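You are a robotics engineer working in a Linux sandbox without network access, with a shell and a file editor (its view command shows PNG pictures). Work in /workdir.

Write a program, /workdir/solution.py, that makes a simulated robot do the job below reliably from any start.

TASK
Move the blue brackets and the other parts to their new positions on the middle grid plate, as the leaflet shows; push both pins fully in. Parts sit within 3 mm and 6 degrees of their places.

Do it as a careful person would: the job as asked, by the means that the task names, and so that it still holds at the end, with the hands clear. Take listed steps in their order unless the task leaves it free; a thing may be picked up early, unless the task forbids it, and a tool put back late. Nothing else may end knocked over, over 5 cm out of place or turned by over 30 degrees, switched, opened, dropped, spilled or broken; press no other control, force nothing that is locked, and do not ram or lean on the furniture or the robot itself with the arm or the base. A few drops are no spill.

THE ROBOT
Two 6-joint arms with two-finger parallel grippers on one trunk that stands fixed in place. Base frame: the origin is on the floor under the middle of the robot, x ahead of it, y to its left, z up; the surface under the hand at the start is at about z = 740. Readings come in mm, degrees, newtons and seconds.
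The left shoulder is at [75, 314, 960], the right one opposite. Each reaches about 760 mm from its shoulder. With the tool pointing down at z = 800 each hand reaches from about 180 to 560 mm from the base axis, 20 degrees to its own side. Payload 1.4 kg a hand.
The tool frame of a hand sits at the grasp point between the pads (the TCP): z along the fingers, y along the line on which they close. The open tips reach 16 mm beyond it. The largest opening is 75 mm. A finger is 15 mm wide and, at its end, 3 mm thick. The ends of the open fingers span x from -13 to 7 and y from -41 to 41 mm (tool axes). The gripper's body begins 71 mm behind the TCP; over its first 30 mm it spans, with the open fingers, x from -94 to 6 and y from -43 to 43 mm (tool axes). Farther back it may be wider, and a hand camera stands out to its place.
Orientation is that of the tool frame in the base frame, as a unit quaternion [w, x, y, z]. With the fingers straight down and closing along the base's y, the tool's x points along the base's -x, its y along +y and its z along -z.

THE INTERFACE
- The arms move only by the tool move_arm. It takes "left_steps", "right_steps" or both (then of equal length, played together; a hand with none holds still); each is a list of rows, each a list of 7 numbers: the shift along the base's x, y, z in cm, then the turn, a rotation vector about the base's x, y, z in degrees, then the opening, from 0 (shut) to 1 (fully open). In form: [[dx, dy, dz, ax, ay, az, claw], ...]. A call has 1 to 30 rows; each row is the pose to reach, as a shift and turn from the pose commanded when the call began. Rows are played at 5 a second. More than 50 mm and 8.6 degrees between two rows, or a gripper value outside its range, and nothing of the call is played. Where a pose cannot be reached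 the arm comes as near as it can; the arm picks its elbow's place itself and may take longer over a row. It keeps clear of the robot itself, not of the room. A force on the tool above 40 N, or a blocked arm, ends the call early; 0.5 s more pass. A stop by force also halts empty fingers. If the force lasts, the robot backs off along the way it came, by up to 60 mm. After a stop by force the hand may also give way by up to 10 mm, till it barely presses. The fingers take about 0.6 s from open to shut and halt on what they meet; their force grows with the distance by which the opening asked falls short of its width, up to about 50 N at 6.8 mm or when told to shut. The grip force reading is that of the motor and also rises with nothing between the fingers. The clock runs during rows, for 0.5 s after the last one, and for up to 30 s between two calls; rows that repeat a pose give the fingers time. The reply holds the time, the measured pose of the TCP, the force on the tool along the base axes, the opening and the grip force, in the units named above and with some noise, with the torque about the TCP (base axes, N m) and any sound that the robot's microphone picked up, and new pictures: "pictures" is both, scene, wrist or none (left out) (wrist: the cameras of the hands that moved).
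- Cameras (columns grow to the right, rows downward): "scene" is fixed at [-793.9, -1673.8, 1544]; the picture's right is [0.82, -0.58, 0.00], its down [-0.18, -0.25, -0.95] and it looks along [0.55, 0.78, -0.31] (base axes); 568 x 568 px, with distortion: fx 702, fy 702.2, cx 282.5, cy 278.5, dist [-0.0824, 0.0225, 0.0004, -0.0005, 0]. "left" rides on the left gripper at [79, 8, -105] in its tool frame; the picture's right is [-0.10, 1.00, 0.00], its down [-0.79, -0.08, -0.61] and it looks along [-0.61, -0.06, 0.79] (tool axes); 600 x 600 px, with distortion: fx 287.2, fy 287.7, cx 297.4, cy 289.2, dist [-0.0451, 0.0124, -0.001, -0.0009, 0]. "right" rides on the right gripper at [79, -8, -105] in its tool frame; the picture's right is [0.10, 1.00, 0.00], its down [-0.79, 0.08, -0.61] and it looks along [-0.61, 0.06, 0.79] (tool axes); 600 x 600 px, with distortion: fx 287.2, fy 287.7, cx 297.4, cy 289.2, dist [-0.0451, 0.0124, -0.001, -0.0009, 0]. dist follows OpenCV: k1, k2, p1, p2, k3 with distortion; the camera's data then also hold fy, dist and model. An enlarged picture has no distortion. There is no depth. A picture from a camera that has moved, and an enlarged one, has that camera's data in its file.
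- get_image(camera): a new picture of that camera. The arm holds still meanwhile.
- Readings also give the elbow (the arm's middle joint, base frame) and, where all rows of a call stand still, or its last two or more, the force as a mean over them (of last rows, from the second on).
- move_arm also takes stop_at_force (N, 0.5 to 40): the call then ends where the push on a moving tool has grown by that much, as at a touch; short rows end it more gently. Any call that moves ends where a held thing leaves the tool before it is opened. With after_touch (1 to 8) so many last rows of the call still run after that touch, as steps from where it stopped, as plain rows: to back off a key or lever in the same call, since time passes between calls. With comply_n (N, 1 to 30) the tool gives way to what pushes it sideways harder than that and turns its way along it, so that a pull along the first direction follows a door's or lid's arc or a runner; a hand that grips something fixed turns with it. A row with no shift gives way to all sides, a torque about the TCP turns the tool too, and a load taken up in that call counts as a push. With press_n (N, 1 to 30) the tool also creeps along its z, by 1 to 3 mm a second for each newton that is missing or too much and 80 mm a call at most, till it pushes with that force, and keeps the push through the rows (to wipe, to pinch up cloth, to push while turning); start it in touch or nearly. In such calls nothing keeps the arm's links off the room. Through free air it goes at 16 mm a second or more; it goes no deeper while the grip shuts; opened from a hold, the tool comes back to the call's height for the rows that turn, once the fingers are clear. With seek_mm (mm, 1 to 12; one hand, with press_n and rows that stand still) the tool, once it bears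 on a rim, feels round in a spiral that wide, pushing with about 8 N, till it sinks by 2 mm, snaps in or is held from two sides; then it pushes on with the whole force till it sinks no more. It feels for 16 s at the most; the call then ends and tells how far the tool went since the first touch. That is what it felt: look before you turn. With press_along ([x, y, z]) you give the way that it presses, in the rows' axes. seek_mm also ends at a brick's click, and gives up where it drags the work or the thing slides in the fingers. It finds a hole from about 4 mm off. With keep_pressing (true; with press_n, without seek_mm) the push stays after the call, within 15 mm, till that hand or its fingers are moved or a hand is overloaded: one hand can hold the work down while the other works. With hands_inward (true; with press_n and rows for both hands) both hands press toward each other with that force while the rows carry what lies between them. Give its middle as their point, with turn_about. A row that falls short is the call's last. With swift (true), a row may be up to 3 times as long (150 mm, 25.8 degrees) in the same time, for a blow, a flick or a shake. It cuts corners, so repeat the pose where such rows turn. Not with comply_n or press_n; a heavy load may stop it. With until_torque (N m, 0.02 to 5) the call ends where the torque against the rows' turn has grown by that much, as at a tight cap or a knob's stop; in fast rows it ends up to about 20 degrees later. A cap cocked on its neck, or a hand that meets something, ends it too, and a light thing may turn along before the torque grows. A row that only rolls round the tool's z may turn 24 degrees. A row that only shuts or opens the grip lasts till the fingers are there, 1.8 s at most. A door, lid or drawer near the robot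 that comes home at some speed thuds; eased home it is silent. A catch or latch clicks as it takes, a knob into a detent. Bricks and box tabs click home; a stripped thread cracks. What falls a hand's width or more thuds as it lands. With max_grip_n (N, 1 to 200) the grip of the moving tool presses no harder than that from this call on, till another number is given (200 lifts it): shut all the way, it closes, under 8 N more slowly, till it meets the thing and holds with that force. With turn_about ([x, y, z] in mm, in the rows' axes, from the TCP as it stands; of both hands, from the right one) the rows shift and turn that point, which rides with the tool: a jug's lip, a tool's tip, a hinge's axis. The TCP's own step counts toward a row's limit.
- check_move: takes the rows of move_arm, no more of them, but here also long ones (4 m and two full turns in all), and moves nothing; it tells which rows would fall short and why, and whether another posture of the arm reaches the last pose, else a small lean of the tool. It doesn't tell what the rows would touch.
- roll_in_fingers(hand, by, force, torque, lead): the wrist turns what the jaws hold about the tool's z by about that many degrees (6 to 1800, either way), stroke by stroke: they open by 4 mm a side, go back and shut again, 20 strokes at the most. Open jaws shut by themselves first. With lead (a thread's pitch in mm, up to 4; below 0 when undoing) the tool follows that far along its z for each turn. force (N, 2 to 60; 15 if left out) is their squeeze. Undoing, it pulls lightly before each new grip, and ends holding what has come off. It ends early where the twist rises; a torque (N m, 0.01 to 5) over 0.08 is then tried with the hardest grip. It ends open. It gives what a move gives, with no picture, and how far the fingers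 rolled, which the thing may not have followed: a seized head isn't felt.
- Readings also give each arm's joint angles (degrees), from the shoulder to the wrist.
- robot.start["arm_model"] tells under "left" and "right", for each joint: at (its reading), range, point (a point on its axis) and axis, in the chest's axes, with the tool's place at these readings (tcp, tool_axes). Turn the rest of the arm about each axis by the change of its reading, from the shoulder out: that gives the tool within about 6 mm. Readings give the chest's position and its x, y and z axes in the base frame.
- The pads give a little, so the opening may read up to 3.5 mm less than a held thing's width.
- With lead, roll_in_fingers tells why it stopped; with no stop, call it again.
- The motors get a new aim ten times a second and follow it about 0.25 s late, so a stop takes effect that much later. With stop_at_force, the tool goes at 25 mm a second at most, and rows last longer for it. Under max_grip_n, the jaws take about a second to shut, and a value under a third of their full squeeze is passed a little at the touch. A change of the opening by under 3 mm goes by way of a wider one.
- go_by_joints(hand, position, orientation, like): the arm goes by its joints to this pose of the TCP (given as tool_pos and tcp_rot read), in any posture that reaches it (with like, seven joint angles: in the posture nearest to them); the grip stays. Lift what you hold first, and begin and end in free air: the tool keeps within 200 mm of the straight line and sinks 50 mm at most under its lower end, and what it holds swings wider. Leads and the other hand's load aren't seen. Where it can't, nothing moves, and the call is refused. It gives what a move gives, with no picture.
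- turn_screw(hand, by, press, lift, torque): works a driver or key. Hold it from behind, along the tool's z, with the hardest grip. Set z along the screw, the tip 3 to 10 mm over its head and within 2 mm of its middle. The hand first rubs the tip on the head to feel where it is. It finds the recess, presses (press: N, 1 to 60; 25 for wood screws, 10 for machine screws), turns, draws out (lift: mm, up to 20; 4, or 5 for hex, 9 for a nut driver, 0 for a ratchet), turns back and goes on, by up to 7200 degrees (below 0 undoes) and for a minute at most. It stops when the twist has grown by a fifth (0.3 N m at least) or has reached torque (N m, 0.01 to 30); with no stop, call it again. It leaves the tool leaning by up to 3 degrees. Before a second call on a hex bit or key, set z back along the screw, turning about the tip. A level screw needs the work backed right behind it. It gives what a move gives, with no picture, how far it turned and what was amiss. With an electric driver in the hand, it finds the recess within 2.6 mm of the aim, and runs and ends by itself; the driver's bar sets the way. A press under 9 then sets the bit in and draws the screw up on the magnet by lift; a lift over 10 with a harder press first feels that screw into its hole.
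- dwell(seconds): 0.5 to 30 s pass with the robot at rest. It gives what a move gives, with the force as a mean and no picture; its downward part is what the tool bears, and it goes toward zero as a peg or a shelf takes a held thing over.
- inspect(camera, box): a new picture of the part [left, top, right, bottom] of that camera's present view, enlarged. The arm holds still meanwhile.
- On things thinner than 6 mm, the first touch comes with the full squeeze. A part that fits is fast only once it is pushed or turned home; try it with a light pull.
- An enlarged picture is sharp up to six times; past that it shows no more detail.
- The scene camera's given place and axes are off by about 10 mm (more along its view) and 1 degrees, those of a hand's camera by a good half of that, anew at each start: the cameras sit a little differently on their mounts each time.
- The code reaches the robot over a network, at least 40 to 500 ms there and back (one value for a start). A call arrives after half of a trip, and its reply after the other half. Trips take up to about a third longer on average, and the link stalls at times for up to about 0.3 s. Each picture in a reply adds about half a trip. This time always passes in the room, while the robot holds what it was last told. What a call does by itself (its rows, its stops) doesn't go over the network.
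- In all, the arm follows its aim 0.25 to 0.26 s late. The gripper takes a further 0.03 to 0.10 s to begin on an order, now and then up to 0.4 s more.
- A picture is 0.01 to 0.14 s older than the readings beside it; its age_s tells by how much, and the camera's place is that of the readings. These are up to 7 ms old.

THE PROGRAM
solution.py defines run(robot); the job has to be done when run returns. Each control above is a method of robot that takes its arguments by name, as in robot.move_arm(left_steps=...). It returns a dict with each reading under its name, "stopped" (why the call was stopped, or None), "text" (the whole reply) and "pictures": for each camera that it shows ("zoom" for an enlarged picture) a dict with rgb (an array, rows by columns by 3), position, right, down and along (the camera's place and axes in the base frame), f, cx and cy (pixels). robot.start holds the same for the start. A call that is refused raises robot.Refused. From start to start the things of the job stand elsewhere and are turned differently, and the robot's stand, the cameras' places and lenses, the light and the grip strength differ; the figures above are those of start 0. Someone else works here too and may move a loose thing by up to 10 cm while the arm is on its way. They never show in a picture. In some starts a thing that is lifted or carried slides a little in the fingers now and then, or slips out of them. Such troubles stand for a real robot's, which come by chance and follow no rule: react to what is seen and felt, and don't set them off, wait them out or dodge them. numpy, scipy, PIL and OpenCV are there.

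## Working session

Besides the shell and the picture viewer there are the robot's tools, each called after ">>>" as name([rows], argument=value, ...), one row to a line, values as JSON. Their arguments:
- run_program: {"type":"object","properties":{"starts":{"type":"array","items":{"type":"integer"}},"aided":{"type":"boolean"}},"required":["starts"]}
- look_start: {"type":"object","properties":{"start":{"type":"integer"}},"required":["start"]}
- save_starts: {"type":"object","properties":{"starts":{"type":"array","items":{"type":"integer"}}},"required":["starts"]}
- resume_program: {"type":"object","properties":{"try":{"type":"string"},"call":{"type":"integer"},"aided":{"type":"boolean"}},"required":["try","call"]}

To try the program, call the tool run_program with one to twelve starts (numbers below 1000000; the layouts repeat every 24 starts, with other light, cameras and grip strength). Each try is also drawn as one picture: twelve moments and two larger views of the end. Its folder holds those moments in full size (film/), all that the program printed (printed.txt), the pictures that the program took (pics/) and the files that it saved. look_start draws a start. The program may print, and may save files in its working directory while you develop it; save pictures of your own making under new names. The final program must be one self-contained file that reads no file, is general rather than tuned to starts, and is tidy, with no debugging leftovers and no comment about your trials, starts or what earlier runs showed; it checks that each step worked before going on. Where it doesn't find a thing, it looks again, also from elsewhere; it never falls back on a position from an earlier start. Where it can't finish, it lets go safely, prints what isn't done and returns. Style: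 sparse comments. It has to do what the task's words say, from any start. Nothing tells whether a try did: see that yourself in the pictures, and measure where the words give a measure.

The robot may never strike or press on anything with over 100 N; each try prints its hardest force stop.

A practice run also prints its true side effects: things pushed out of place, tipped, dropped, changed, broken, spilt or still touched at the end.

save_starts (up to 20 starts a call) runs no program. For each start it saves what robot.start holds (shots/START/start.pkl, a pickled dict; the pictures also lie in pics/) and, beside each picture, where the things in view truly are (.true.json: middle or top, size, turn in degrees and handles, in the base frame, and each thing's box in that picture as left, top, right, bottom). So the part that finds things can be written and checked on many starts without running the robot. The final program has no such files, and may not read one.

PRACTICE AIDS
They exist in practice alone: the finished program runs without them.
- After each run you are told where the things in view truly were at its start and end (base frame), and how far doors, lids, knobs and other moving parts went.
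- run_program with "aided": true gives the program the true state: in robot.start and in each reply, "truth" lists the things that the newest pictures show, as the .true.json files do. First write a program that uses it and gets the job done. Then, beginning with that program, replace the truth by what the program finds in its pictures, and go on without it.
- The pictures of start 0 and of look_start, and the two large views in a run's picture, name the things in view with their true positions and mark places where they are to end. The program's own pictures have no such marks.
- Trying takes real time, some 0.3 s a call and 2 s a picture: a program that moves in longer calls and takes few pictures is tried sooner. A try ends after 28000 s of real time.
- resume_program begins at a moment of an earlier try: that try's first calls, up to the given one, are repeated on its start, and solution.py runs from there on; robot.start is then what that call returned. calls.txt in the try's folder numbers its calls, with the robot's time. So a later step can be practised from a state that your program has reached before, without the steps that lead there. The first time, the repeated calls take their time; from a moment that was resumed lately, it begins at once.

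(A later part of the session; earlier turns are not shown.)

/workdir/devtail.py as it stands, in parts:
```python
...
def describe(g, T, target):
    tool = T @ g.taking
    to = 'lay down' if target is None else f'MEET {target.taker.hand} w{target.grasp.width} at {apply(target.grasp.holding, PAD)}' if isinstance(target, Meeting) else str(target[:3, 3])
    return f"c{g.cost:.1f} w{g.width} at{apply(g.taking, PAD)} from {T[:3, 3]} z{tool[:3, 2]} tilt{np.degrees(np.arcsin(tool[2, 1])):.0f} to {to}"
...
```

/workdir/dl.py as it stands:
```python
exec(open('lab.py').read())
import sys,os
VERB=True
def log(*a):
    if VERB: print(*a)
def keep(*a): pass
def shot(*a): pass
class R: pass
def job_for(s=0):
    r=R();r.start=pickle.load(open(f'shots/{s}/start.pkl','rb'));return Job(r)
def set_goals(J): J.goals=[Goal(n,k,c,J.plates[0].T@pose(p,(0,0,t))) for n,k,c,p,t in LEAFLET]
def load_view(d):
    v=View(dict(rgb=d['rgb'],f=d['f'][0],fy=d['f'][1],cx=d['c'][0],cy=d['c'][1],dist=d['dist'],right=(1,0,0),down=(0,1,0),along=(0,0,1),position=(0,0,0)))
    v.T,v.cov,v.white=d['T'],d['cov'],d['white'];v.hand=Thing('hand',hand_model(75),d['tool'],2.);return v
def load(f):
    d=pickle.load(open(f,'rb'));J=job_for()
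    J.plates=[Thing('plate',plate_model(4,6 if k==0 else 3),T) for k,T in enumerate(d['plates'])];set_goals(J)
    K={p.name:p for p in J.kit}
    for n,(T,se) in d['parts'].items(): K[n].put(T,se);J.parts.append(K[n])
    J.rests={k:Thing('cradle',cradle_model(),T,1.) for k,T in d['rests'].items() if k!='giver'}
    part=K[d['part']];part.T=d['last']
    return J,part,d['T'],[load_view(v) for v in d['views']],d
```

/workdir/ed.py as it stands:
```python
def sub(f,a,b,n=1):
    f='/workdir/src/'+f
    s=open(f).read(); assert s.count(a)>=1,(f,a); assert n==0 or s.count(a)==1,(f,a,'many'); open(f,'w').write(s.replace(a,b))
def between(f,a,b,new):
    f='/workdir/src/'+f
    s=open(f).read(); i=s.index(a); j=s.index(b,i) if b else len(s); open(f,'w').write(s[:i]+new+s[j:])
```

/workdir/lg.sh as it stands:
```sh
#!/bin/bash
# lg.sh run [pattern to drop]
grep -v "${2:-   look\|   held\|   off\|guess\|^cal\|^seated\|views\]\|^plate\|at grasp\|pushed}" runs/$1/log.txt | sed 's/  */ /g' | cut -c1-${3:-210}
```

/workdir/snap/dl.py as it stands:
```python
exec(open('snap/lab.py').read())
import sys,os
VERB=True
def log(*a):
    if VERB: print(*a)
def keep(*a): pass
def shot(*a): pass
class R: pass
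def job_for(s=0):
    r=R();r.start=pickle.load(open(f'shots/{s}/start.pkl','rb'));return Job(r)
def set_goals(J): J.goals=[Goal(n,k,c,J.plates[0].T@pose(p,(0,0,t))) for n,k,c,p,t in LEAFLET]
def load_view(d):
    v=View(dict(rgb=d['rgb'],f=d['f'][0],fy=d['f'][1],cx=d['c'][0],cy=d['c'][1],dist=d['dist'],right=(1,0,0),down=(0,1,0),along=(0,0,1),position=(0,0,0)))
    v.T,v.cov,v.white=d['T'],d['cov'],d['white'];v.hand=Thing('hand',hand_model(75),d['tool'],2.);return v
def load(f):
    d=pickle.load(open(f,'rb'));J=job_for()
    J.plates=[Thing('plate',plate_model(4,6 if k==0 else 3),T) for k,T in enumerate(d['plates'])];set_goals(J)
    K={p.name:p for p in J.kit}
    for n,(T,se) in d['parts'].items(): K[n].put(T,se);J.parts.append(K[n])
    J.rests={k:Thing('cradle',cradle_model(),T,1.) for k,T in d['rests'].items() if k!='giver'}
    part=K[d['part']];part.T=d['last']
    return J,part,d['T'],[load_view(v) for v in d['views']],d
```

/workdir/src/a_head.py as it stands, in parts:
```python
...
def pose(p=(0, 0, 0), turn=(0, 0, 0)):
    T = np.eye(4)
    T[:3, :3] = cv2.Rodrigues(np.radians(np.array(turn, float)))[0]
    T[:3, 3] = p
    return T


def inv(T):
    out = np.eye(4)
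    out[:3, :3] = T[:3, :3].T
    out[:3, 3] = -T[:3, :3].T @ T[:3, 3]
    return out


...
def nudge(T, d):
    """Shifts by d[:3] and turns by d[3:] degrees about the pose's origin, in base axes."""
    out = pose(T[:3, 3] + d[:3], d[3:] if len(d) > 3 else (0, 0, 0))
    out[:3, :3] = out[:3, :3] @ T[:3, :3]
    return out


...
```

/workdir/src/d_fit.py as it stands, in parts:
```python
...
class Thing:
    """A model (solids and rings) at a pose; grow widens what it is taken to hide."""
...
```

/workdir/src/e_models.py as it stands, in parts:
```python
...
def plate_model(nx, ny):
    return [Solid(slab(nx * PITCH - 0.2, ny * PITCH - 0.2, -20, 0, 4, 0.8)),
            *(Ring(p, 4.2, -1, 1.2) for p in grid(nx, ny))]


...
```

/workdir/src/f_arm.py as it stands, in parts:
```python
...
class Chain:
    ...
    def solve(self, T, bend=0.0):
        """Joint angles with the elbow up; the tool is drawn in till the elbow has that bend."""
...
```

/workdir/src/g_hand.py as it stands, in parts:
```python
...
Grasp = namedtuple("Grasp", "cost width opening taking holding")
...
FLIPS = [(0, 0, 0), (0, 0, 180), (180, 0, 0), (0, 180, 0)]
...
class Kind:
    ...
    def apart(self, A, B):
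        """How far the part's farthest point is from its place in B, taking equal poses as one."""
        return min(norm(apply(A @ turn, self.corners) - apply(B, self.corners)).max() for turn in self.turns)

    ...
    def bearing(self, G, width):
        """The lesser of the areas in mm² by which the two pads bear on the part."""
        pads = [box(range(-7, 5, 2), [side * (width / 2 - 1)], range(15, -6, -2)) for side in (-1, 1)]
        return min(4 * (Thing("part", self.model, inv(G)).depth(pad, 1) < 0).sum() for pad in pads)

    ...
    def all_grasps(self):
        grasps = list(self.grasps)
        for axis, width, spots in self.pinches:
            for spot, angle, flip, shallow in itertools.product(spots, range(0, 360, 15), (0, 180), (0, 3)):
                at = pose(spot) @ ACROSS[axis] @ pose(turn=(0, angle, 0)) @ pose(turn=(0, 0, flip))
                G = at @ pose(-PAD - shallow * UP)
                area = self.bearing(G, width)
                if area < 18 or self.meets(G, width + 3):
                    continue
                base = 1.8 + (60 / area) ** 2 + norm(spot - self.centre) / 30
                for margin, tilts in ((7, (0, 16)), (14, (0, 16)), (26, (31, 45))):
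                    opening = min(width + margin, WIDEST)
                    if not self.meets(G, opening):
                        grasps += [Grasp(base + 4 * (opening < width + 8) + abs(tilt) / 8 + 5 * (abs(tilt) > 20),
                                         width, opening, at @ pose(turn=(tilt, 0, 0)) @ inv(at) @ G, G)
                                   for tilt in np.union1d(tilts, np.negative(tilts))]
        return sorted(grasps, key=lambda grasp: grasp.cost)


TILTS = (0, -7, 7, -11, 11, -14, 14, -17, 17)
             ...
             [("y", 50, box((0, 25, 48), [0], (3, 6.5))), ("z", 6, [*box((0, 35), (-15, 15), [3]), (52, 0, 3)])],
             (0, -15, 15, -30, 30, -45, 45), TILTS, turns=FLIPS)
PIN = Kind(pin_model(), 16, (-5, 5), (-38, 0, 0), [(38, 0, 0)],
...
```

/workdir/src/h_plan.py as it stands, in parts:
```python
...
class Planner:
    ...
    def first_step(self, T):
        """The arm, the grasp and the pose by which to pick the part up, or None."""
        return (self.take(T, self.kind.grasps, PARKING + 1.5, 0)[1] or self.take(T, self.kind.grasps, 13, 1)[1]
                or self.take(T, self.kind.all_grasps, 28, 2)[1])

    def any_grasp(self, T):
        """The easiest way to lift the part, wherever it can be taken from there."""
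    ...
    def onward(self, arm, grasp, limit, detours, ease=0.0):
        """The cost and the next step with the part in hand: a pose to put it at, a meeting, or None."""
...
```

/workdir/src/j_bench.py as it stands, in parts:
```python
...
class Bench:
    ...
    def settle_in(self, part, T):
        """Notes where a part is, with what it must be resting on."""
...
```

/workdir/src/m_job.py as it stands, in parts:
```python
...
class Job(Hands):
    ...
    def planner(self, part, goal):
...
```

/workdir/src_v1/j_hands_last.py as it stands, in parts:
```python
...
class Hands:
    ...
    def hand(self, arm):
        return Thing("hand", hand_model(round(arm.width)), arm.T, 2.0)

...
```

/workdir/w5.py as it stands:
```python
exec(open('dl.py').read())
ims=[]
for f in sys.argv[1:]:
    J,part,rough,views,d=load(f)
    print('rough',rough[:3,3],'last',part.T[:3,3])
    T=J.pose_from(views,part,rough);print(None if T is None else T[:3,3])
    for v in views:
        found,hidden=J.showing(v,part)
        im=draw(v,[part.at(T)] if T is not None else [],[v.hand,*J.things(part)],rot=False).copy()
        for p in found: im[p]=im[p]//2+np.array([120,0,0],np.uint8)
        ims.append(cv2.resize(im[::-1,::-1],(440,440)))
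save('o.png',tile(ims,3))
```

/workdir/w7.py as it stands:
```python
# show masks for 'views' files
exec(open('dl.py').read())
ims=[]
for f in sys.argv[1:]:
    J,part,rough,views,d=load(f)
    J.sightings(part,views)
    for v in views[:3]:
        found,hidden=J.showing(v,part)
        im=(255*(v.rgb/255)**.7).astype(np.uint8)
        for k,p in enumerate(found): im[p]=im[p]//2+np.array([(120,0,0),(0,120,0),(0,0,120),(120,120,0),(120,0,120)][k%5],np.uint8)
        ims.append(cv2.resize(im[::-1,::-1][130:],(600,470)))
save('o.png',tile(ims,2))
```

```bash
cd /workdir; cat lab.py; for f in t19.py t20.py t21.py w4.py w6.py; do echo "--- $f"; cat $f; done; ./lg.sh 019_start43 | grep -n -A14 "strip" | head -70
```

```text
import glob,pickle,time,json
exec(''.join(open(f).read() for f in sorted(glob.glob('/workdir/src/[a-y]_*.py'))))
def save(f,im): cv2.imwrite(f,np.ascontiguousarray(np.asarray(im)[...,::-1]))
def draw(view,things,others=(),k=1,step=3,rot=True,gamma=.7,crop=None):
    im=(255*(view.rgb/255)**gamma).astype(np.uint8)
    im=cv2.resize(im,None,fx=k,fy=k,interpolation=cv2.INTER_CUBIC)
    o=Outline(view,things,others,np.zeros(3),step)
    if len(o.uv):
        off,w=o.measure(view,2.5)
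        for p,f,ww in zip(o.uv,off,w):
            c=(0,255,0) if ww>0 and abs(f)<.8 else (255,0,255)
            q=(p+.5)*k-.5
            cv2.circle(im,(int(q[0]*16),int(q[1]*16)),10,c,-1,cv2.LINE_AA,4)
    if crop is not None:
        c=(view.project(np.array(crop[0],float))*k).astype(int);h=crop[1]//2
        im=cv2.copyMakeBorder(im,h,h,h,h,cv2.BORDER_CONSTANT);c=np.clip(c,0,im.shape[0]-2*h)
        im=im[c[1]:c[1]+2*h,c[0]:c[0]+2*h]
    return im[::-1,::-1] if rot else im
def tile(ims,cols):
    h=max(i.shape[0] for i in ims);w=max(i.shape[1] for i in ims)
    out=np.zeros((h*((len(ims)+cols-1)//cols),w*cols,3),np.uint8)
    for k,i in enumerate(ims): out[h*(k//cols):h*(k//cols)+i.shape[0],w*(k%cols):w*(k%cols)+i.shape[1]]=i
    return out
def tool_read(r,h):
    T=pose(r[h+'_tool_pos']);T[:3,:3]=Rotation.from_quat(np.roll(r[h+'_tcp_rot'],-1)).as_matrix();return T
np.set_printoptions(precision=2,suppress=True,linewidth=170)
--- t19.py
exec(open('lab.py').read())
class R: pass
r=R();r.start=pickle.load(open('shots/3/start.pkl','rb'));A={h:Arm(r,h) for h in('left','right')}
for h,s in(('left',1),('right',-1)):
  for p,y,l in(((500,100,800),-60,40),((450,400,780),20,10),((545,0,800),-90,45)):
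    T=pose(np.array(p)*(1,s,1))@tool_turn(y*s,l);c=A[h].chain;print(gap(c.forward(c.solve(T,18))[0],T))
--- t20.py
exec(open('lab.py').read())
import sys
class R: pass
def desc(G): 
    ax='xyz'[np.abs(G[:3,1]).argmax()]
    return f"{ax} lean{np.degrees(np.arctan2(G[0,2],-G[2,2])):.0f} z{np.round(G[:3,2],1)} at{apply(G,PAD).round()}"
Y=(0,0,90);M=pose((520,40,760))
def scene(s,upto=None):
    r=R();r.start=pickle.load(open(f'shots/{s}/start.pkl','rb'));A=[Arm(r,h) for h in('left','right')]
    tr={}
    for f in glob.glob(f'shots/{s}/pics/*.true.json'):
        for t in json.load(open(f))['things']: tr.setdefault(t['name'],{})[tuple(t['centre'])]=t
    one=lambda n:list(tr[n].values())[0]
    fixed=[Thing('mid',plate_model(4,6),M),Thing('rp',plate_model(4,3),pose((560,-215,760))),Thing('lp',plate_model(4,3),pose((560,295,760)))]
    c=one('pin cradle');C=pose((*c['centre'][:2],740),(0,0,c['yaw']+90));fixed.append(Thing('cradle',cradle_model(),C))
    P={n:Part(n,k,T,True) for n,k,T in[('b1',BRACKET,pose((485,270,760),Y)),('b2',BRACKET,pose((610,345,760))),('b3',BRACKET,pose((510,-165,760))),('red',RISER,pose((635,-240,760),Y)),('yel',RISER,pose((610,245,760))),('p1',PILLAR,pose((485,-265,760))),('p2',PILLAR,pose((535,-265,760))),
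      ('link',LINK,pose((*one('drilled link')['centre'][:2],740),(0,0,one('drilled link')['yaw']))),('strip',STRIP,pose((*one('test strip')['centre'][:2],752),(0,0,one('test strip')['yaw']))),
      *[(f'pin{k}',PIN,C@pose((-1,k*24,24),(0,-17,0))@pose((-11,0,0))) for k in(-1,1)]]}
    for n,g in goals:
        if n==upto or upto is None: break
        P[n].put(g,True)
    return A,fixed,P
goals=[('yel',pose((545,-10,760),Y)),('red',pose((545,140,760),Y)),('b1',pose((545,-10,780),Y)),('b2',pose((545,140,780),Y)),('link',pose((545,65,789),Y)),('pin-1',pose((531,-10,802))),('pin1',pose((531,140,802))),('b3',pose((470,-85,760))),('p2',pose((445,115,760))),('p1',pose((445,15,760))),('strip',pose((445,65,778),Y))]
def stations(p,obs):
    st=[]
    if p.kind in(RISER,BRACKET): st=[pose((x,y,760),Y) for x in(445,495) for y in(-60,-10,40,90)]+[pose((470,y,760)) for y in(-85,-35,15,65)]
    if p.kind is PILLAR: st=[pose((445,y,760)) for y in(-85,-35,65,165)]
    if p.kind is LINK: st=[pose((470,y,760),Y) for y in(0,40)]
    return [T for T in st if min(o.depth(apply(T,p.kind.points)).min() for o in obs if isinstance(o,Part))>5]
def route(A,p,g,obs,verbose=True):
    t=time.time();out=[];T=p.T
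    pl=Planner(A,p.kind,g,stations(p,obs),obs)
    while True:
        res=pl.first_step(T)
        if res is None: return False,'NO PLAN %.1f'%(time.time()-t)
        arm,gr,at=res;tool=at@gr.taking
        out.append(f"{arm.hand[0]} c{gr.cost:.1f} {desc(gr.taking)} down{np.degrees(np.arccos(-tool[2,2])):.0f} bend{arm.chain.solve(tool)[2]-13.8:.0f}")
        c,step=pl.onward(arm,gr,28,2)
        if isinstance(step,Meeting):
            arm,gr=step.taker,step.grasp;out.append(f"MEET {desc(gr.holding)}");c,step=pl.onward(arm,gr,28,1)
        if step is g: return True,' | '.join(out)+' %.1fs'%(time.time()-t)
        out.append(f'park{step[:2,3]}');T=step
if __name__=='__main__':
  for s in map(int,sys.argv[1:]):
    for n,g in goals:
        A,fixed,P=scene(s,n);p=P[n]
        if s!=int(sys.argv[1]) and p.kind not in(LINK,STRIP,PIN): continue
        print(s,n,route(A,p,g,fixed+[x for x in P.values() if x is not p])[1])
--- t21.py
exec(open('t20.py').read().split("if __name__")[0])
rng=np.random.default_rng(int(sys.argv[1]))
REST={RISER:[(41,0,0),(-41,0,0),(90,0,0),(-90,0,0),(90,0,0),(180,0,0)],BRACKET:[(43,0,0),(-43,0,0),(90,0,0),(-90,0,0),(90,0,0),(0,135,0)],PILLAR:[(90,0,0)],LINK:[(90,0,0)],STRIP:[(0,0,0)],PIN:[(0,7,0)]}
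for n,g in goals:
    if len(sys.argv)>3 and n not in sys.argv[3:]: continue
    for k in range(int(sys.argv[2])):
        A,fixed,P=scene(int(rng.integers(24)),n);p=P[n];obs=fixed+[x for x in P.values() if x is not p]
        for _ in range(200):
            f=rng.random()**2;xy=p.T[:2,3]*(1-f)+g[:2,3]*f+rng.normal(0,20,2)
            yaw=np.degrees(np.arctan2(p.T[1,0],p.T[0,0]))+rng.normal(0,25 if p.kind not in(PILLAR,PIN) else 120)
            rest=REST[p.kind][rng.integers(len(REST[p.kind]))]
            T=pose((*xy,0),(0,0,yaw))@pose(turn=rest)
            z=760 if any(pl.depth(np.array([[*apply(T,p.kind.centre)[:2],750]]))[0]<0 for pl in fixed[:3]) else 740
            T[2,3]=z-apply(T,p.kind.corners)[:,2].min()
            if min(o.depth(apply(T,p.kind.points)).min() for o in obs)>-1.2: break
        p.put(T);ok,msg=route(A,p,g,obs)
        print(n,T[:3,3].round(),rest,round(yaw),msg,flush=True)
--- w4.py
exec(open('dl.py').read())
VERB=False
exec(open('devtail.py').read().split('def describe')[1].split('def skip')[0].join(['def describe','']))
np.set_printoptions(precision=1,suppress=True)
def scene(J,d):
    K={p.name:p for p in J.kit};J.parts=[]
    for n,(T,se) in d['parts'].items(): K[n].put(T,se);J.parts.append(K[n])
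    J.rests={k:Thing('cradle',cradle_model(),T,1.) for k,T in d['rests'].items()}
    part=K[d['part']];J.settle_in(part,d['T']);return part,[g for g in J.goals if g.name==d['goal']][0]
if __name__=='__main__':
  J=load('runs/018_start19/k014_study.pkl')[0]
  D=pickle.load(open(f'drops{sys.argv[1]}.pkl','rb'));from collections import Counter;stat={}
  for i,d in enumerate(D):
    if len(sys.argv)>2 and str(i) not in sys.argv[2:]: continue
    part,goal=scene(J,d);t=time.time();pl=J.planner(part,goal);step=pl.first_step(part.T);how='plan'
    if step is None: step=pl.any_grasp(part.T);how='any' if step else 'NONE'
    else:
        to=pl.onward(step[0],step[1],28,2)[1];how='meet' if isinstance(to,Meeting) else 'direct' if part.kind.apart(to,goal.T)<1 else 'park'
    t=time.time()-t;stat.setdefault(goal.name.split()[-1],Counter())[how]+=1
    if how in('NONE','any') or t>25 or len(sys.argv)>2: print(i,goal.name,how,f'{t:.0f}s',apply(part.T,part.kind.centre),'x',part.T[:3,0],'z',part.T[:3,2],f'c{step[1].cost:.1f} w{step[1].width}' if step else '',flush=True)
  print({k:dict(v) for k,v in stat.items()})
--- w6.py
exec(open('dl.py').read())
J,part,seat,views,d=load('runs/018_start17/k033_study.pkl')
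v=views[0];T=refine(v,part.at(J.goals[4].T),spread([2,2,1,1,1,1]),J.things(part),3)[0];print(gap(T,J.goals[4].T))
side=np.sign(apply(inv(T),v.eye)[1]);k=6
X,Z=np.meshgrid(np.arange(-100,100,1/k),np.arange(33,-7,-1/k))
P=apply(T,np.stack([X,np.full_like(X,6*side),Z],-1).reshape(-1,3))
im=v.sample(v.project(P).reshape(*X.shape,2)).astype(np.uint8).copy()
for x in range(-100,100,10): cv2.line(im,((x+100)*k,0),((x+100)*k,14 if x%50 else 30),(255,0,0),1)
for x in (-37.5,-12.5,12.5,37.5):
    for a in arc(7.5,12): cv2.circle(im,(int((x+100+a[0])*k),int((20+a[1])*k)),1,(255,0,255),-1)
save('o.png',im)
3:sightings strip [(0.16, array([690.7, 491.8, 748.6])), (0.3, array([689.9, 482.9, 742.3])), (0.51, array([622.4, 364.2, 810. ])), (0.51, array([670.1, 474.1, 761.1]))]
4- [kept 10 study]
5-sightings first pin [(0.05, array([424.1, 461.9, 771.8])), (0.08, array([398.1, 501.7, 768.8])), (0.47, array([ 514. , -182.7, 768. ])), (0.5, array([603.4, 329.7, 768.2]))]
6- [kept 12 study]
7-sightings second pin [(0.08, array([398.1, 501.7, 768.8])), (0.47, array([ 514. , -182.7, 768. ])), (0.5, array([603.4, 329.7, 768.2])), (0.55, array([ 373.7, -566.7, 762.1]))]
8- [kept 14 study]
9-yellow riser -> yellow riser left c1.5 w28 at[-12. 0. 13.8] from [601.8 254.9 760. ] z[ 0.6 0. -0.8] tilt0 to [543.4 -1.9 760. ] call 35
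10- there 184 0.98 [-0.1 -0. 0.2 0.1 -0.1 0.1] [shot 5]
11- shut [ 0.3 -0.8 -0.3 -0.1 -0.3 0.1] [-1. -0.3 0.2] 27.7 for 28
12- confirm yellow riser 297 1.0 [ 0. 0.5 0.4 -0. -0.4 0. ]
13- [kept 15 confirm] [shot 12]
14-red riser -> red riser right c5.7 w28 at[ 0. 0.8 15.8] from [ 639.3 -229.9 760. ] z[ 0.2 0.3 -0.9] tilt-14 to [443.5 -4.5 760. ] call 50
15- there 184 0.83 [ 0.2 0.1 -0.1 0.2 -0.4 -0.2] [shot 13]
16- shut [-2.2 0.7 1.5 0.1 0.5 -0.1] [ 1.9 -0.7 5.6] 28.9 for 28
17- confirm red riser 298 1.0 [-0. -0. 0.4 0. -0.4 0.1]
--
100:strip -> strip left c8.0 w50 at[-30. -2.6 8.6] from [679.1 478.3 751.9] z[ 0.6 -0. -0.8] tilt17 to [441.6 70.5 778.2] call 307
101- there 223 1.0 [-0.5 -0.1 0.2 -0. 0. -0. ] [shot 115]
102- shut [ 1.8 -0.9 -1.3 0.4 -0.5 -0.5] [ 3.5 1.6 -0.5] 0.1 for 50
103:TROUBLE the fingers didn't get hold of the strip 315
104- [kept 35 study]
105-Traceback (most recent call last):
106- File "solution.py", line 1757, in run
107- stage()
108- ~~~~~^^
109- File "solution.py", line 1745, in work
110- self.complete(goal)
111- ~~~~~~~~~~~~~^^^^^^
112- File "solution.py", line 1727, in complete
113- self.fill(goal, part)
114- ~~~~~~~~~^^^^^^^^^^^^
115- File "solution.py", line 1705, in fill
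116- self.carry(part, goal)
117- ~~~~~~~~~~^^^^^^^^^^^^
--
120:<run_path>.Stuck: the strip lies where the fingers can't take it
121-
```

```bash
cd /workdir; cat > x1.py <<'EOF'
exec(open('dl.py').read())
VERB=False
exec(open('devtail.py').read().split('def describe')[1].split('def skip')[0].join(['def describe','']))
np.set_printoptions(precision=1,suppress=True)
Y=(0,0,90)
def truth(s):
    tr={}
    for f in glob.glob(f'shots/{s}/pics/*.true.json'):
        for t in json.load(open(f))['things']: tr.setdefault(t['name'],{})[tuple(t['centre'])]=t
    return lambda n:list(tr[n].values())[0]
def scene(s,upto=None,d=(0,0,0,0,0,0)):
    J=job_for(s);one=truth(s)
    J.plates=[Thing('mid',plate_model(4,6),pose((520,40,760))),Thing('rp',plate_model(4,3),pose((560,-215,760))),Thing('lp',plate_model(4,3),pose((560,295,760)))]
    set_goals(J)
    c=one('pin cradle');C=pose((*c['centre'][:2],740),(0,0,c['yaw']+90))
    Ts=[pose((610,245,760)),pose((635,-240,760),Y),pose((485,270,760),Y),pose((610,345,760)),pose((*one('drilled link')['centre'][:2],740),(0,0,one('drilled link')['yaw'])),
      *[C@pose((-1,k*24,24),(0,-17,0))@pose((-11,0,0)) for k in(-1,1)],pose((510,-165,760)),pose((485,-265,760)),pose((535,-265,760)),pose((*one('test strip')['centre'][:2],752),(0,0,one('test strip')['yaw']))]
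    done=upto is not None
    for p,g,T in zip(J.kit,J.goals,Ts):
        if g.name==upto: done=False;part,goal=p,g
        J.settle_in(p,g.T if done else nudge(T,np.array(d,float)*(g.name==upto)))
    return (J,part,goal) if upto else J
def route(J,part,goal):
    t=time.time();out=[]
    for _ in range(4):
        pl=J.planner(part,goal);step=pl.first_step(part.T);how=''
        if step is None: step=pl.any_grasp(part.T);how='ANY '
        if step is None: return 'NO PLAN'
        arm,g,at=step;to=pl.onward(arm,g,28,2)[1]
        out.append(f"{how}{arm.hand[0]} {describe(g,at,to)} bend{arm.chain.solve(at@g.taking)[2]-arm.chain.zero[2]:.0f}")
        if isinstance(to,Meeting): to=pl.onward(to.taker,to.grasp,28,1)[1]
        if to is None: break
        if part.kind.apart(to,goal.T)<1: break
        J.settle_in(part,to)
    return ' | '.join(out)+f' {time.time()-t:.0f}s'
if __name__=='__main__':
    for s in (map(int,sys.argv[2:]) if sys.argv[2:] else range(24)):
        J,part,goal=scene(s,sys.argv[1]);print(s,f'yaw{np.degrees(np.arctan2(part.T[1,0],part.T[0,0])):.0f}',route(J,part,goal),flush=True)
EOF
python3 - <<'EOF'
from ed import *
sub('g_hand.py',"(0, -15, 15, -30, 30, -45, 45), TILTS, turns=FLIPS)","(0, -15, 15, -30, 30, -45, 45), turns=FLIPS)")
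EOF
time python3 x1.py strip
```

```text
0 yaw19 l c0.9 w50 at[0.  0.  2.6] from [664. 437. 752.] z[ 0.5  0.2 -0.8] tilt0 to [445.   65.  778.2] bend35 0s
1 yaw24 l c4.6 w50 at[48.  -0.   6.5] from [693. 448. 752.] z[ 0.5  0.2 -0.9] tilt-0 to [445.   65.  778.2] bend31 8s
2 yaw-32 l c6.6 w50 at[48.  -0.   6.5] from [707. 442. 752.] z[ 0.6 -0.  -0.8] tilt14 to [445.   65.  778.2] bend27 4s
3 yaw4 l c0.4 w50 at[0.  0.  2.2] from [572. 494. 752.] z[ 0.4  0.  -0.9] tilt0 to [445.   65.  778.2] bend52 0s
4 yaw-18 l c0.1 w50 at[0.  0.  1.5] from [513. 480. 752.] z[ 0.2 -0.1 -1. ] tilt0 to [445.   65.  778.2] bend58 0s
5 yaw-34 l c5.1 w50 at[ 0.  -0.   6.5] from [653. 468. 752.] z[ 0.6 -0.  -0.8] tilt14 to [445.   65.  778.2] bend37 5s
6 yaw-26 l c0.9 w50 at[0.  0.  2.6] from [615. 448. 752.] z[ 0.5 -0.3 -0.8] tilt0 to [445.   65.  778.2] bend46 0s
7 yaw-8 l c0.9 w50 at[0.  0.  2.6] from [646. 465. 752.] z[ 0.6 -0.1 -0.8] tilt0 to [445.   65.  778.2] bend37 0s
8 yaw18 l c0.0 w50 at[0. 0. 1.] from [499. 451. 752.] z[ 0.2  0.1 -1. ] tilt0 to [445.   65.  778.2] bend61 0s
9 yaw18 l c0.1 w50 at[0.  0.  1.5] from [506. 466. 752.] z[ 0.2  0.1 -1. ] tilt0 to [445.   65.  778.2] bend65 0s
10 yaw-12 l c0.6 w50 at[0.  0.  2.4] from [608. 460. 752.] z[ 0.5 -0.1 -0.9] tilt0 to [445.   65.  778.2] bend46 0s
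11 yaw-9 l c4.6 w50 at[48.  -0.   6.5] from [672. 468. 752.] z[ 0.5 -0.1 -0.9] tilt-0 to [445.   65.  778.2] bend34 8s
12 yaw-33 l c0.9 w50 at[0.  0.  2.6] from [612. 460. 752.] z[ 0.5 -0.3 -0.8] tilt0 to [445.   65.  778.2] bend39 0s
13 yaw25 l c0.6 w50 at[0.  0.  2.4] from [607. 446. 752.] z[ 0.5  0.2 -0.9] tilt0 to [445.   65.  778.2] bend54 0s
14 yaw-20 l c4.6 w50 at[48.  -0.   6.5] from [651. 467. 752.] z[ 0.5 -0.2 -0.9] tilt-0 to [445.   65.  778.2] bend37 9s
15 yaw-10 l c4.6 w50 at[48.  -0.   6.5] from [676. 441. 752.] z[ 0.5 -0.1 -0.9] tilt-0 to [445.   65.  778.2] bend37 8s
16 yaw-6 l c0.9 w50 at[0.  0.  2.6] from [637. 423. 752.] z[ 0.6 -0.1 -0.8] tilt0 to [445.   65.  778.2] bend50 0s
17 yaw-26 l c0.6 w50 at[0.  0.  2.4] from [592. 480. 752.] z[ 0.4 -0.2 -0.9] tilt0 to [445.   65.  778.2] bend42 0s
18 yaw-22 l c4.1 w50 at[49.5  0.   0.4] from [645. 491. 758.] z[ 0.5 -0.2 -0.9] tilt0 to [445.   65.  784.2] bend32 8s
19 yaw-32 l c6.6 w50 at[48.  -0.   6.5] from [692. 466. 752.] z[ 0.6 -0.  -0.8] tilt14 to [445.   65.  778.2] bend33 3s
20 yaw-28 l c6.6 w50 at[48.  -0.   6.5] from [699. 455. 752.] z[ 0.6  0.  -0.8] tilt14 to [445.   65.  778.2] bend33 3s
21 yaw-13 l c0.4 w50 at[0.  0.  2.2] from [566. 505. 752.] z[ 0.4 -0.1 -0.9] tilt0 to [445.   65.  778.2] bend47 0s
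22 yaw21 l c0.4 w50 at[0.  0.  2.2] from [585. 444. 752.] z[ 0.4  0.2 -0.9] tilt0 to [445.   65.  778.2] bend54 0s
23 yaw-31 l c0.2 w50 at[0.  0.  1.9] from [551. 462. 752.] z[ 0.3 -0.2 -0.9] tilt0 to [445.   65.  778.2] bend49 0s
real	0m58.694s
user	0m57.310s
sys	0m0.302s
```

```bash
cd /workdir; python3 - <<'EOF'
from ed import *
sub('g_hand.py',"""                        grasps += [Grasp(base + 4 * (opening < width + 8) + abs(tilt) / 8 + 5 * (abs(tilt) > 20),
                                         width, opening, at @ pose(turn=(tilt, 0, 0)) @ inv(at) @ G, G)
                                   for tilt in np.union1d(tilts, np.negative(tilts))]
""","""                        for tilt in np.union1d(tilts, np.negative(tilts)):
                            taking = at @ pose(turn=(tilt, 0, 0)) @ inv(at) @ G
                            if tilt == 0 or self.bearing(taking, width * np.cos(np.radians(tilt))) >= 18:
                                cost = base + 4 * (opening < width + 8) + abs(tilt) / 8 + 5 * (abs(tilt) > 20)
                                grasps.append(Grasp(cost, width, opening, taking, G))
""")
sub('g_hand.py',"(0, -15, 15, -30, 30, -45, 45), turns=FLIPS)","(0, -15, 15, -30, 30, -45, 45), TILTS[:3], turns=FLIPS)")
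EOF
time python3 x1.py strip 1 2 5 11 14 15 18 19 20; cat shots/2/pics/*scene*.true.json | python3 -c "
import json,sys
for t in json.load(sys.stdin)['things']: print({k:v for k,v in t.items() if k!='box'})"
```

```text
1 yaw24 l c4.6 w50 at[48.  -0.   6.5] from [693. 448. 752.] z[ 0.5  0.2 -0.9] tilt-0 to [445.   65.  778.2] bend31 9s
2 yaw-32 l c4.8 w50 at[-45.    0.    2.8] from [707. 442. 752.] z[ 0.6 -0.4 -0.6] tilt0 to MEET right w50 at [30.  -0.   2.2] bend27 4s
5 yaw-34 l c5.5 w50 at[-30.   -0.7   5.3] from [653. 468. 752.] z[ 0.5 -0.2 -0.9] tilt7 to [445.   65.  778.2] bend28 0s
11 yaw-9 l c5.5 w50 at[-30.   -0.7   5.3] from [672. 468. 752.] z[ 0.5  0.  -0.9] tilt7 to [445.   65.  778.2] bend32 0s
14 yaw-20 l c4.7 w50 at[ 0.  -0.7  5.5] from [651. 467. 752.] z[ 0.6 -0.1 -0.8] tilt7 to [445.   65.  778.2] bend37 0s
15 yaw-10 l c5.5 w50 at[-30.   -0.7   5.3] from [676. 441. 752.] z[ 0.5  0.  -0.9] tilt7 to [445.   65.  778.2] bend35 0s
18 yaw-22 l c4.7 w50 at[ 0.  -0.7  5.5] from [645. 491. 752.] z[ 0.6 -0.1 -0.8] tilt7 to [445.   65.  778.2] bend34 0s
19 yaw-32 l c4.8 w50 at[-45.    0.    2.8] from [692. 466. 752.] z[ 0.6 -0.4 -0.6] tilt0 to MEET right w50 at [30.  -0.   2.2] bend28 4s
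20 yaw-28 l c4.8 w50 at[-45.    0.    2.8] from [699. 455. 752.] z[ 0.7 -0.4 -0.6] tilt0 to MEET right w50 at [30.  -0.   2.2] bend37 5s
{'name': 'fork bracket', 'centre': [485.0, 270.0, 774.0], 'size': [70.0, 28.0, 47.0], 'yaw': -90.0, 'tilt': 0, 'foot_top_z': [750.0, 797.0]}
{'name': 'fork bracket', 'centre': [510.0, -165.0, 774.0], 'size': [70.0, 28.0, 47.0], 'yaw': 0.0, 'tilt': 0, 'foot_top_z': [750.0, 797.0]}
{'name': 'fork bracket', 'centre': [610.0, 345.0, 774.0], 'size': [70.0, 28.0, 47.0], 'yaw': 0.0, 'tilt': 0, 'foot_top_z': [750.0, 797.0]}
{'name': 'riser', 'centre': [635.0, -240.0, 765.0], 'size': [74.0, 28.0, 30.0], 'yaw': -90.0, 'tilt': 0, 'foot_top_z': [750.0, 780.0]}
{'name': 'riser', 'centre': [610.0, 245.0, 765.0], 'size': [74.0, 28.0, 30.0], 'yaw': 0.0, 'tilt': 0, 'foot_top_z': [750.0, 780.0]}
{'name': 'rest pillar', 'centre': [485.0, -265.0, 768.0], 'size': [20.0, 20.0, 37.0], 'yaw': -90.0, 'tilt': 0, 'foot_top_z': [750.0, 787.0]}
{'name': 'rest pillar', 'centre': [535.0, -265.0, 768.0], 'size': [20.0, 20.0, 37.0], 'yaw': -90.0, 'tilt': 0, 'foot_top_z': [750.0, 787.0]}
{'name': 'test strip', 'centre': [707.0, 442.0, 755.0], 'size': [130.0, 50.0, 6.0], 'yaw': -32.0, 'tilt': 0, 'foot_top_z': [752.0, 758.0]}
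{'name': 'drilled link', 'centre': [515.0, -364.0, 753.0], 'size': [180.0, 12.0, 26.0], 'yaw': 24.0, 'tilt': 0, 'foot_top_z': [740.0, 766.0]}
{'name': 'clevis pin', 'centre': [485.0, 476.0, 764.0], 'size': [16.0, 16.0, 54.0], 'yaw': -86.0, 'tilt': 107, 'foot_top_z': [748.0, 779.0]}
{'name': 'clevis pin', 'centre': [488.0, 428.0, 764.0], 'size': [16.0, 16.0, 54.0], 'yaw': -86.0, 'tilt': 107, 'foot_top_z': [748.0, 779.0]}
{'name': 'pin cradle', 'centre': [488.0, 452.0, 751.0], 'size': [90.0, 56.0, 23.0], 'yaw': -86.0, 'tilt': 0, 'foot_top_z': [740.0, 763.0]}
real	0m24.923s
user	0m24.850s
sys	0m0.134s
```

```bash
cd /workdir; python3 - <<'EOF'
from ed import *
sub('g_hand.py',"(0, -15, 15, -30, 30, -45, 45), TILTS[:3], turns=FLIPS)","(0, -15, 15, -30, 30, -45, 45), turns=FLIPS)")
EOF
(python3 x1.py strip 1 2 5 11 14 15 18 19 20 > o1.txt &  python3 x1.py link > o2.txt; wait); cat o1.txt o2.txt
```

```text
1 yaw24 l c4.6 w50 at[48.  -0.   6.5] from [693. 448. 752.] z[ 0.5  0.2 -0.9] tilt-0 to [445.   65.  778.2] bend31 10s
2 yaw-32 l c4.8 w50 at[-45.    0.    2.8] from [707. 442. 752.] z[ 0.6 -0.4 -0.6] tilt0 to MEET right w50 at [30.  -0.   2.2] bend27 4s
5 yaw-34 l c3.8 w50 at[48.   0.   6.5] from [653. 468. 758.] z[ 0.6 -0.4 -0.7] tilt0 to MEET right w50 at [-30.    0.    3.6] bend41 7s
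11 yaw-9 l c4.6 w50 at[48.  -0.   6.5] from [672. 468. 752.] z[ 0.5 -0.1 -0.9] tilt-0 to [445.   65.  778.2] bend34 8s
14 yaw-20 l c4.6 w50 at[48.  -0.   6.5] from [651. 467. 752.] z[ 0.5 -0.2 -0.9] tilt-0 to [445.   65.  778.2] bend37 8s
15 yaw-10 l c4.6 w50 at[48.  -0.   6.5] from [676. 441. 752.] z[ 0.5 -0.1 -0.9] tilt-0 to [445.   65.  778.2] bend37 8s
18 yaw-22 l c4.1 w50 at[49.5  0.   0.4] from [645. 491. 758.] z[ 0.5 -0.2 -0.9] tilt0 to [445.   65.  784.2] bend32 7s
19 yaw-32 l c4.8 w50 at[-45.    0.    2.8] from [692. 466. 752.] z[ 0.6 -0.4 -0.6] tilt0 to MEET right w50 at [30.  -0.   2.2] bend28 4s
20 yaw-28 l c4.8 w50 at[-45.    0.    2.8] from [699. 455. 752.] z[ 0.7 -0.4 -0.6] tilt0 to MEET right w50 at [30.  -0.   2.2] bend37 5s
0 yaw-26 r c2.4 w12 at[-12.    0.   17.8] from [ 491. -387.  740.] z[ 0.7 -0.3 -0.6] tilt0 to [545.  65. 789.] bend122 0s
1 yaw11 r c2.4 w12 at[-12.    0.   17.8] from [ 471. -399.  740.] z[ 0.8  0.1 -0.6] tilt0 to [545.  65. 789.] bend123 0s
2 yaw24 r c2.4 w12 at[-12.    0.   17.8] from [ 515. -364.  740.] z[ 0.7  0.3 -0.6] tilt0 to [545.  65. 789.] bend110 0s
3 yaw-11 r c2.4 w12 at[-12.    0.   17.8] from [ 467. -405.  740.] z[ 0.8 -0.1 -0.6] tilt0 to [545.  65. 789.] bend129 0s
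4 yaw1 r c2.4 w12 at[-12.    0.   17.8] from [ 476. -362.  740.] z[ 0.8  0.  -0.6] tilt0 to [545.  65. 789.] bend128 0s
5 yaw-25 r c2.4 w12 at[-12.    0.   17.8] from [ 440. -402.  740.] z[ 0.7 -0.3 -0.6] tilt0 to [545.  65. 789.] bend134 0s
6 yaw4 r c2.4 w12 at[-12.    0.   17.8] from [ 476. -379.  740.] z[ 0.8  0.1 -0.6] tilt0 to [545.  65. 789.] bend126 0s
7 yaw-8 r c2.4 w12 at[-12.    0.   17.8] from [ 462. -402.  740.] z[ 0.8 -0.1 -0.6] tilt0 to [545.  65. 789.] bend130 0s
8 yaw28 r c2.4 w12 at[-12.    0.   17.8] from [ 466. -365.  740.] z[ 0.7  0.4 -0.6] tilt0 to [545.  65. 789.] bend120 0s
9 yaw21 r c2.4 w12 at[-12.    0.   17.8] from [ 591. -376.  740.] z[ 0.7  0.3 -0.6] tilt0 to [545.  65. 789.] bend90 0s
10 yaw-26 r c2.4 w12 at[-12.    0.   17.8] from [ 461. -379.  740.] z[ 0.7 -0.3 -0.6] tilt0 to [545.  65. 789.] bend130 0s
11 yaw-16 r c2.4 w12 at[-12.    0.   17.8] from [ 481. -411.  740.] z[ 0.7 -0.2 -0.6] tilt0 to [545.  65. 789.] bend125 0s
12 yaw29 r c2.4 w12 at[-12.    0.   17.8] from [ 489. -381.  740.] z[ 0.7  0.4 -0.6] tilt0 to [545.  65. 789.] bend112 0s
13 yaw11 r c2.4 w12 at[-12.    0.   17.8] from [ 573. -357.  740.] z[ 0.8  0.1 -0.6] tilt0 to [545.  65. 789.] bend101 0s
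14 yaw20 r c2.4 w12 at[-12.    0.   17.8] from [ 530. -385.  740.] z[ 0.7  0.3 -0.6] tilt0 to [545.  65. 789.] bend107 0s
15 yaw-16 r c2.4 w12 at[-12.    0.   17.8] from [ 495. -353.  740.] z[ 0.7 -0.2 -0.6] tilt0 to [545.  65. 789.] bend124 0s
16 yaw-24 r c2.4 w12 at[-12.    0.   17.8] from [ 507. -363.  740.] z[ 0.7 -0.3 -0.6] tilt0 to [545.  65. 789.] bend119 0s
17 yaw7 r c2.4 w12 at[-12.    0.   17.8] from [ 483. -365.  740.] z[ 0.8  0.1 -0.6] tilt0 to [545.  65. 789.] bend125 0s
18 yaw1 r c2.4 w12 at[-12.    0.   17.8] from [ 529. -400.  740.] z[ 0.8  0.  -0.6] tilt0 to [545.  65. 789.] bend112 0s
19 yaw16 r c2.4 w12 at[-12.    0.   17.8] from [ 518. -356.  740.] z[ 0.7  0.2 -0.6] tilt0 to [545.  65. 789.] bend114 0s
20 yaw8 r c2.4 w12 at[-12.    0.   17.8] from [ 451. -388.  740.] z[ 0.8  0.1 -0.6] tilt0 to [545.  65. 789.] bend130 0s
21 yaw37 r c2.4 w12 at[-12.    0.   17.8] from [ 439. -390.  740.] z[ 0.6  0.5 -0.6] tilt0 to [545.  65. 789.] bend116 0s
22 yaw22 r c2.4 w12 at[-12.    0.   17.8] from [ 528. -363.  740.] z[ 0.7  0.3 -0.6] tilt0 to [545.  65. 789.] bend108 0s
23 yaw-32 r c2.4 w12 at[-12.    0.   17.8] from [ 573. -390.  740.] z[ 0.6 -0.4 -0.6] tilt0 to [545.  65. 789.] bend98 0s
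```

```bash
cd /workdir; python3 w7.py runs/019_start39/k022_views.pkl runs/019_start26/k034_views.pkl runs/019_start22/k044_views.pkl; ./lg.sh 019_start39 | tail -32
```

```text
sightings link [(0.44, array([ 563.07, -206.46,  809.8 ])), (0.68, array([499.65,  45.66, 798.61])), (6.66, array([ 554.59, -109.94,  798.62])), (6.93, array([530.04, -85.23, 818.99]))]
sightings second pin [(0.84, array([538.01, 112.9 , 769.55])), (1.0, array([ 447.91, -151.61,  786.75])), (2.19, array([529.  ,  70.52, 779.33])), (2.31, array([478.33,  52.18, 781.1 ]))]
sightings strip [(0.25, array([508.75, 354.21, 829.53])), (0.59, array([489.41, 243.59, 817.98])), (0.63, array([477.53, 241.39, 793.66])), (0.63, array([510.17, 382.96, 812.8 ]))]
sightings link []
sightings link [(0.71, array([547.1, 55.2, 784.2])), (0.83, array([640.4, 199.9, 822.4])), (0.96, array([ 531.5, -128.8, 766.5])), (1.0, array([437.2, 65.7, 835.9]))]
 [kept 66 study]
 [kept 67 study]
 [kept 68 study]
sightings link [(0.53, array([491.4, 130.2, 828.7])), (0.66, array([ 471.2, -248.1, 850.8])), (0.66, array([ 552.7, -176.1, 766.6])), (0.75, array([ 666.9, -244. , 804.6]))]
 [kept 70 study]
 [kept 71 study]
 [kept 72 study]
sightings link [(0.75, array([622.9, -74.9, 825.9])), (3.97, array([ 518.9, -130.8, 832.2])), (5.88, array([532.8, 54. , 818.6])), (6.81, array([531.1, -69.1, 825.3]))]
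 [kept 74 study]
sightings link [(0.47, array([ 535.7, -210.2, 795.8])), (0.53, array([609.6, 107.8, 760.6])), (0.75, array([ 657.7, -184.1, 831.4])), (0.83, array([702.2, 45.2, 760.7]))]
 [kept 76 study]
 [kept 77 study]
 [kept 78 study]
sightings link [(0.71, array([ 484.3, -210.3, 855.8])), (1.0, array([415.2, 155.8, 801.3])), (43.35, array([534.1, -80.2, 821.2]))]
 [kept 80 study]
 [kept 81 study]
Traceback (most recent call last):
 File "solution.py", line 1757, in run
 stage()
 ~~~~~^^
 File "solution.py", line 1745, in work
 self.complete(goal)
 ~~~~~~~~~~~~~^^^^^^
 File "solution.py", line 1724, in complete
 self.find(lost)
 ~~~~~~~~~^^^^^^
 File "solution.py", line 1425, in find
 raise Stuck(f"the {part.name} is nowhere to be seen")
<run_path>.Stuck: the link is nowhere to be seen
```

```bash
cd /workdir; grep -n "turns=FLIPS)" src/g_hand.py; grep -n "self.bearing" src/g_hand.py; ls -la o.png
```

```text
146:             (0, -15, 15, -30, 30, -45, 45), turns=FLIPS)
113:                area = self.bearing(G, width)
122:                            if tilt == 0 or self.bearing(taking, width * np.cos(np.radians(tilt))) >= 18:
-rw-r--r-- 1 agent agent 2076367 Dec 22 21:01 o.png
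```

View /workdir/o.png

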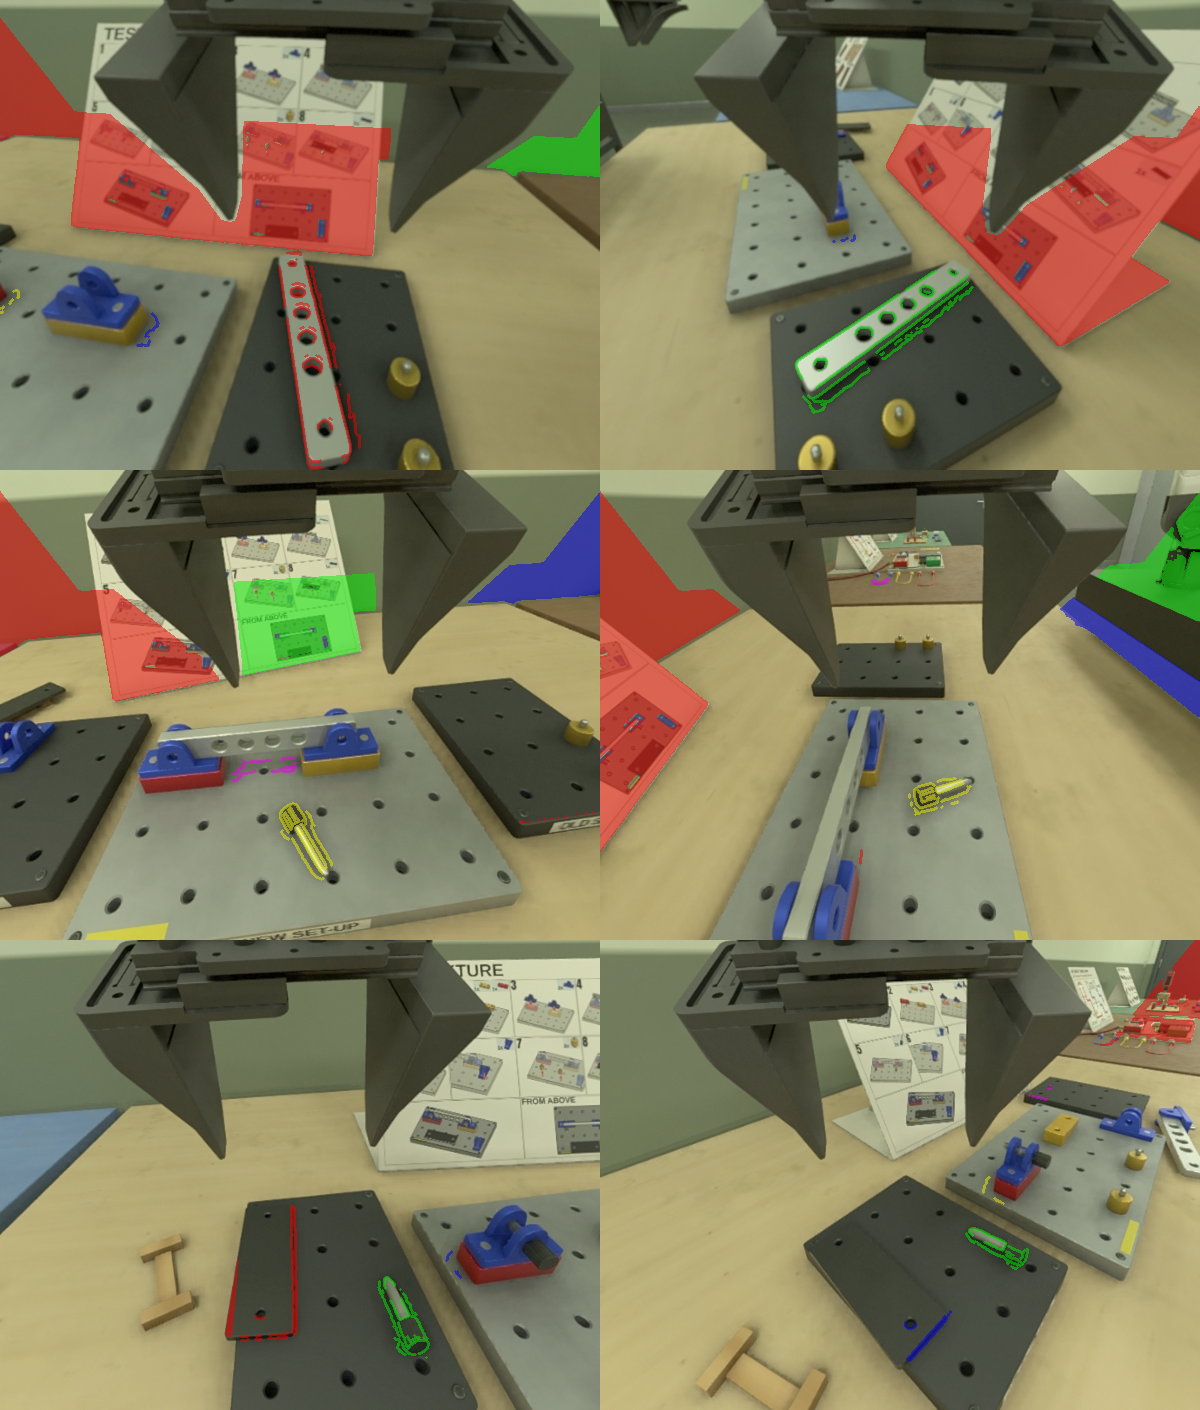

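```bash
cd /workdir; ls runs/019_start39/k02* runs/019_start26/k03* runs/019_start22/k04*; python3 w5.py runs/019_start39/k023_study.pkl runs/019_start26/k035_study.pkl runs/019_start22/k045_study.pkl | cut -c1-130 | awk 'NR<400' | grep -v "guess.* 0\.[0-5]"; python3 - <<'EOF'
import pickle
for f in ['runs/019_start39/k023_study.pkl','runs/019_start26/k035_study.pkl','runs/019_start22/k045_study.pkl']:
    d=pickle.load(open(f,'rb'))
    print([(t['name'],t['centre'],t['yaw'],t['tilt']) for t in d['truth'] if t['name'] in('drilled link','clevis pin','test strip')] if d['truth'] else None)
EOF
```

```text
runs/019_start22/k040_confirm.pkl
runs/019_start22/k041_confirm.pkl
runs/019_start22/k042_views.pkl
runs/019_start22/k043_study.pkl
runs/019_start22/k044_views.pkl
runs/019_start22/k045_study.pkl
runs/019_start22/k046_study.pkl
runs/019_start26/k030_confirm.pkl
runs/019_start26/k031_confirm.pkl
runs/019_start26/k032_study.pkl
runs/019_start26/k033_confirm.pkl
runs/019_start26/k034_views.pkl
runs/019_start26/k035_study.pkl
runs/019_start26/k036_study.pkl
runs/019_start26/k037_views.pkl
runs/019_start26/k038_study.pkl
runs/019_start26/k039_study.pkl
runs/019_start39/k020_confirm.pkl
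runs/019_start39/k021_confirm.pkl
runs/019_start39/k022_views.pkl
runs/019_start39/k023_study.pkl
runs/019_start39/k024_study.pkl
runs/019_start39/k025_views.pkl
runs/019_start39/k026_study.pkl
runs/019_start39/k027_study.pkl
runs/019_start39/k028_study.pkl
runs/019_start39/k029_views.pkl
rough [ 563.07 -206.46  809.8 ] last [ 574.2  -195.75  857.33]
None
rough [538.01 112.9  769.55] last [502.76  36.46 848.06]
None
rough [508.75 354.21 829.53] last [572.19 324.28 837.92]
   guess [580.92 353.28 755.12] [-0.02 -0.37  0.93] 23 0.74 276
   guess [576.72 351.94 760.5 ] [0. 0. 1.] 273 0.95 551
   guess [582.9  341.15 744.29] [-0.   0.8  0.6] -69 0.61 185
[576.72 351.94 760.5 ]
[('test strip', [676.0, 441.0, 755.0], -10.0, 0), ('drilled link', [567.0, -188.0, 766.0], 17.0, 90), ('clevis pin', [510.0, 484.0, 764.0], -100.0, 107), ('clevis pin', [502.0, 437.0, 764.0], -100.0, 107)]
[('test strip', [707.0, 442.0, 755.0], -32.0, 0), ('drilled link', [546.0, 64.0, 802.0], 90.0, 0), ('clevis pin', [484.0, 476.0, 764.0], -86.0, 107), ('clevis pin', [468.0, 31.0, 767.0], -75.0, 83)]
[('test strip', [579.0, 349.0, 763.0], -3.0, 0), ('drilled link', [405.0, -127.0, 750.0], 105.0, 91), ('clevis pin', [518.0, 247.0, 767.0], -95.0, 83), ('clevis pin', [542.0, 140.0, 802.0], 89.0, 91)]
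```

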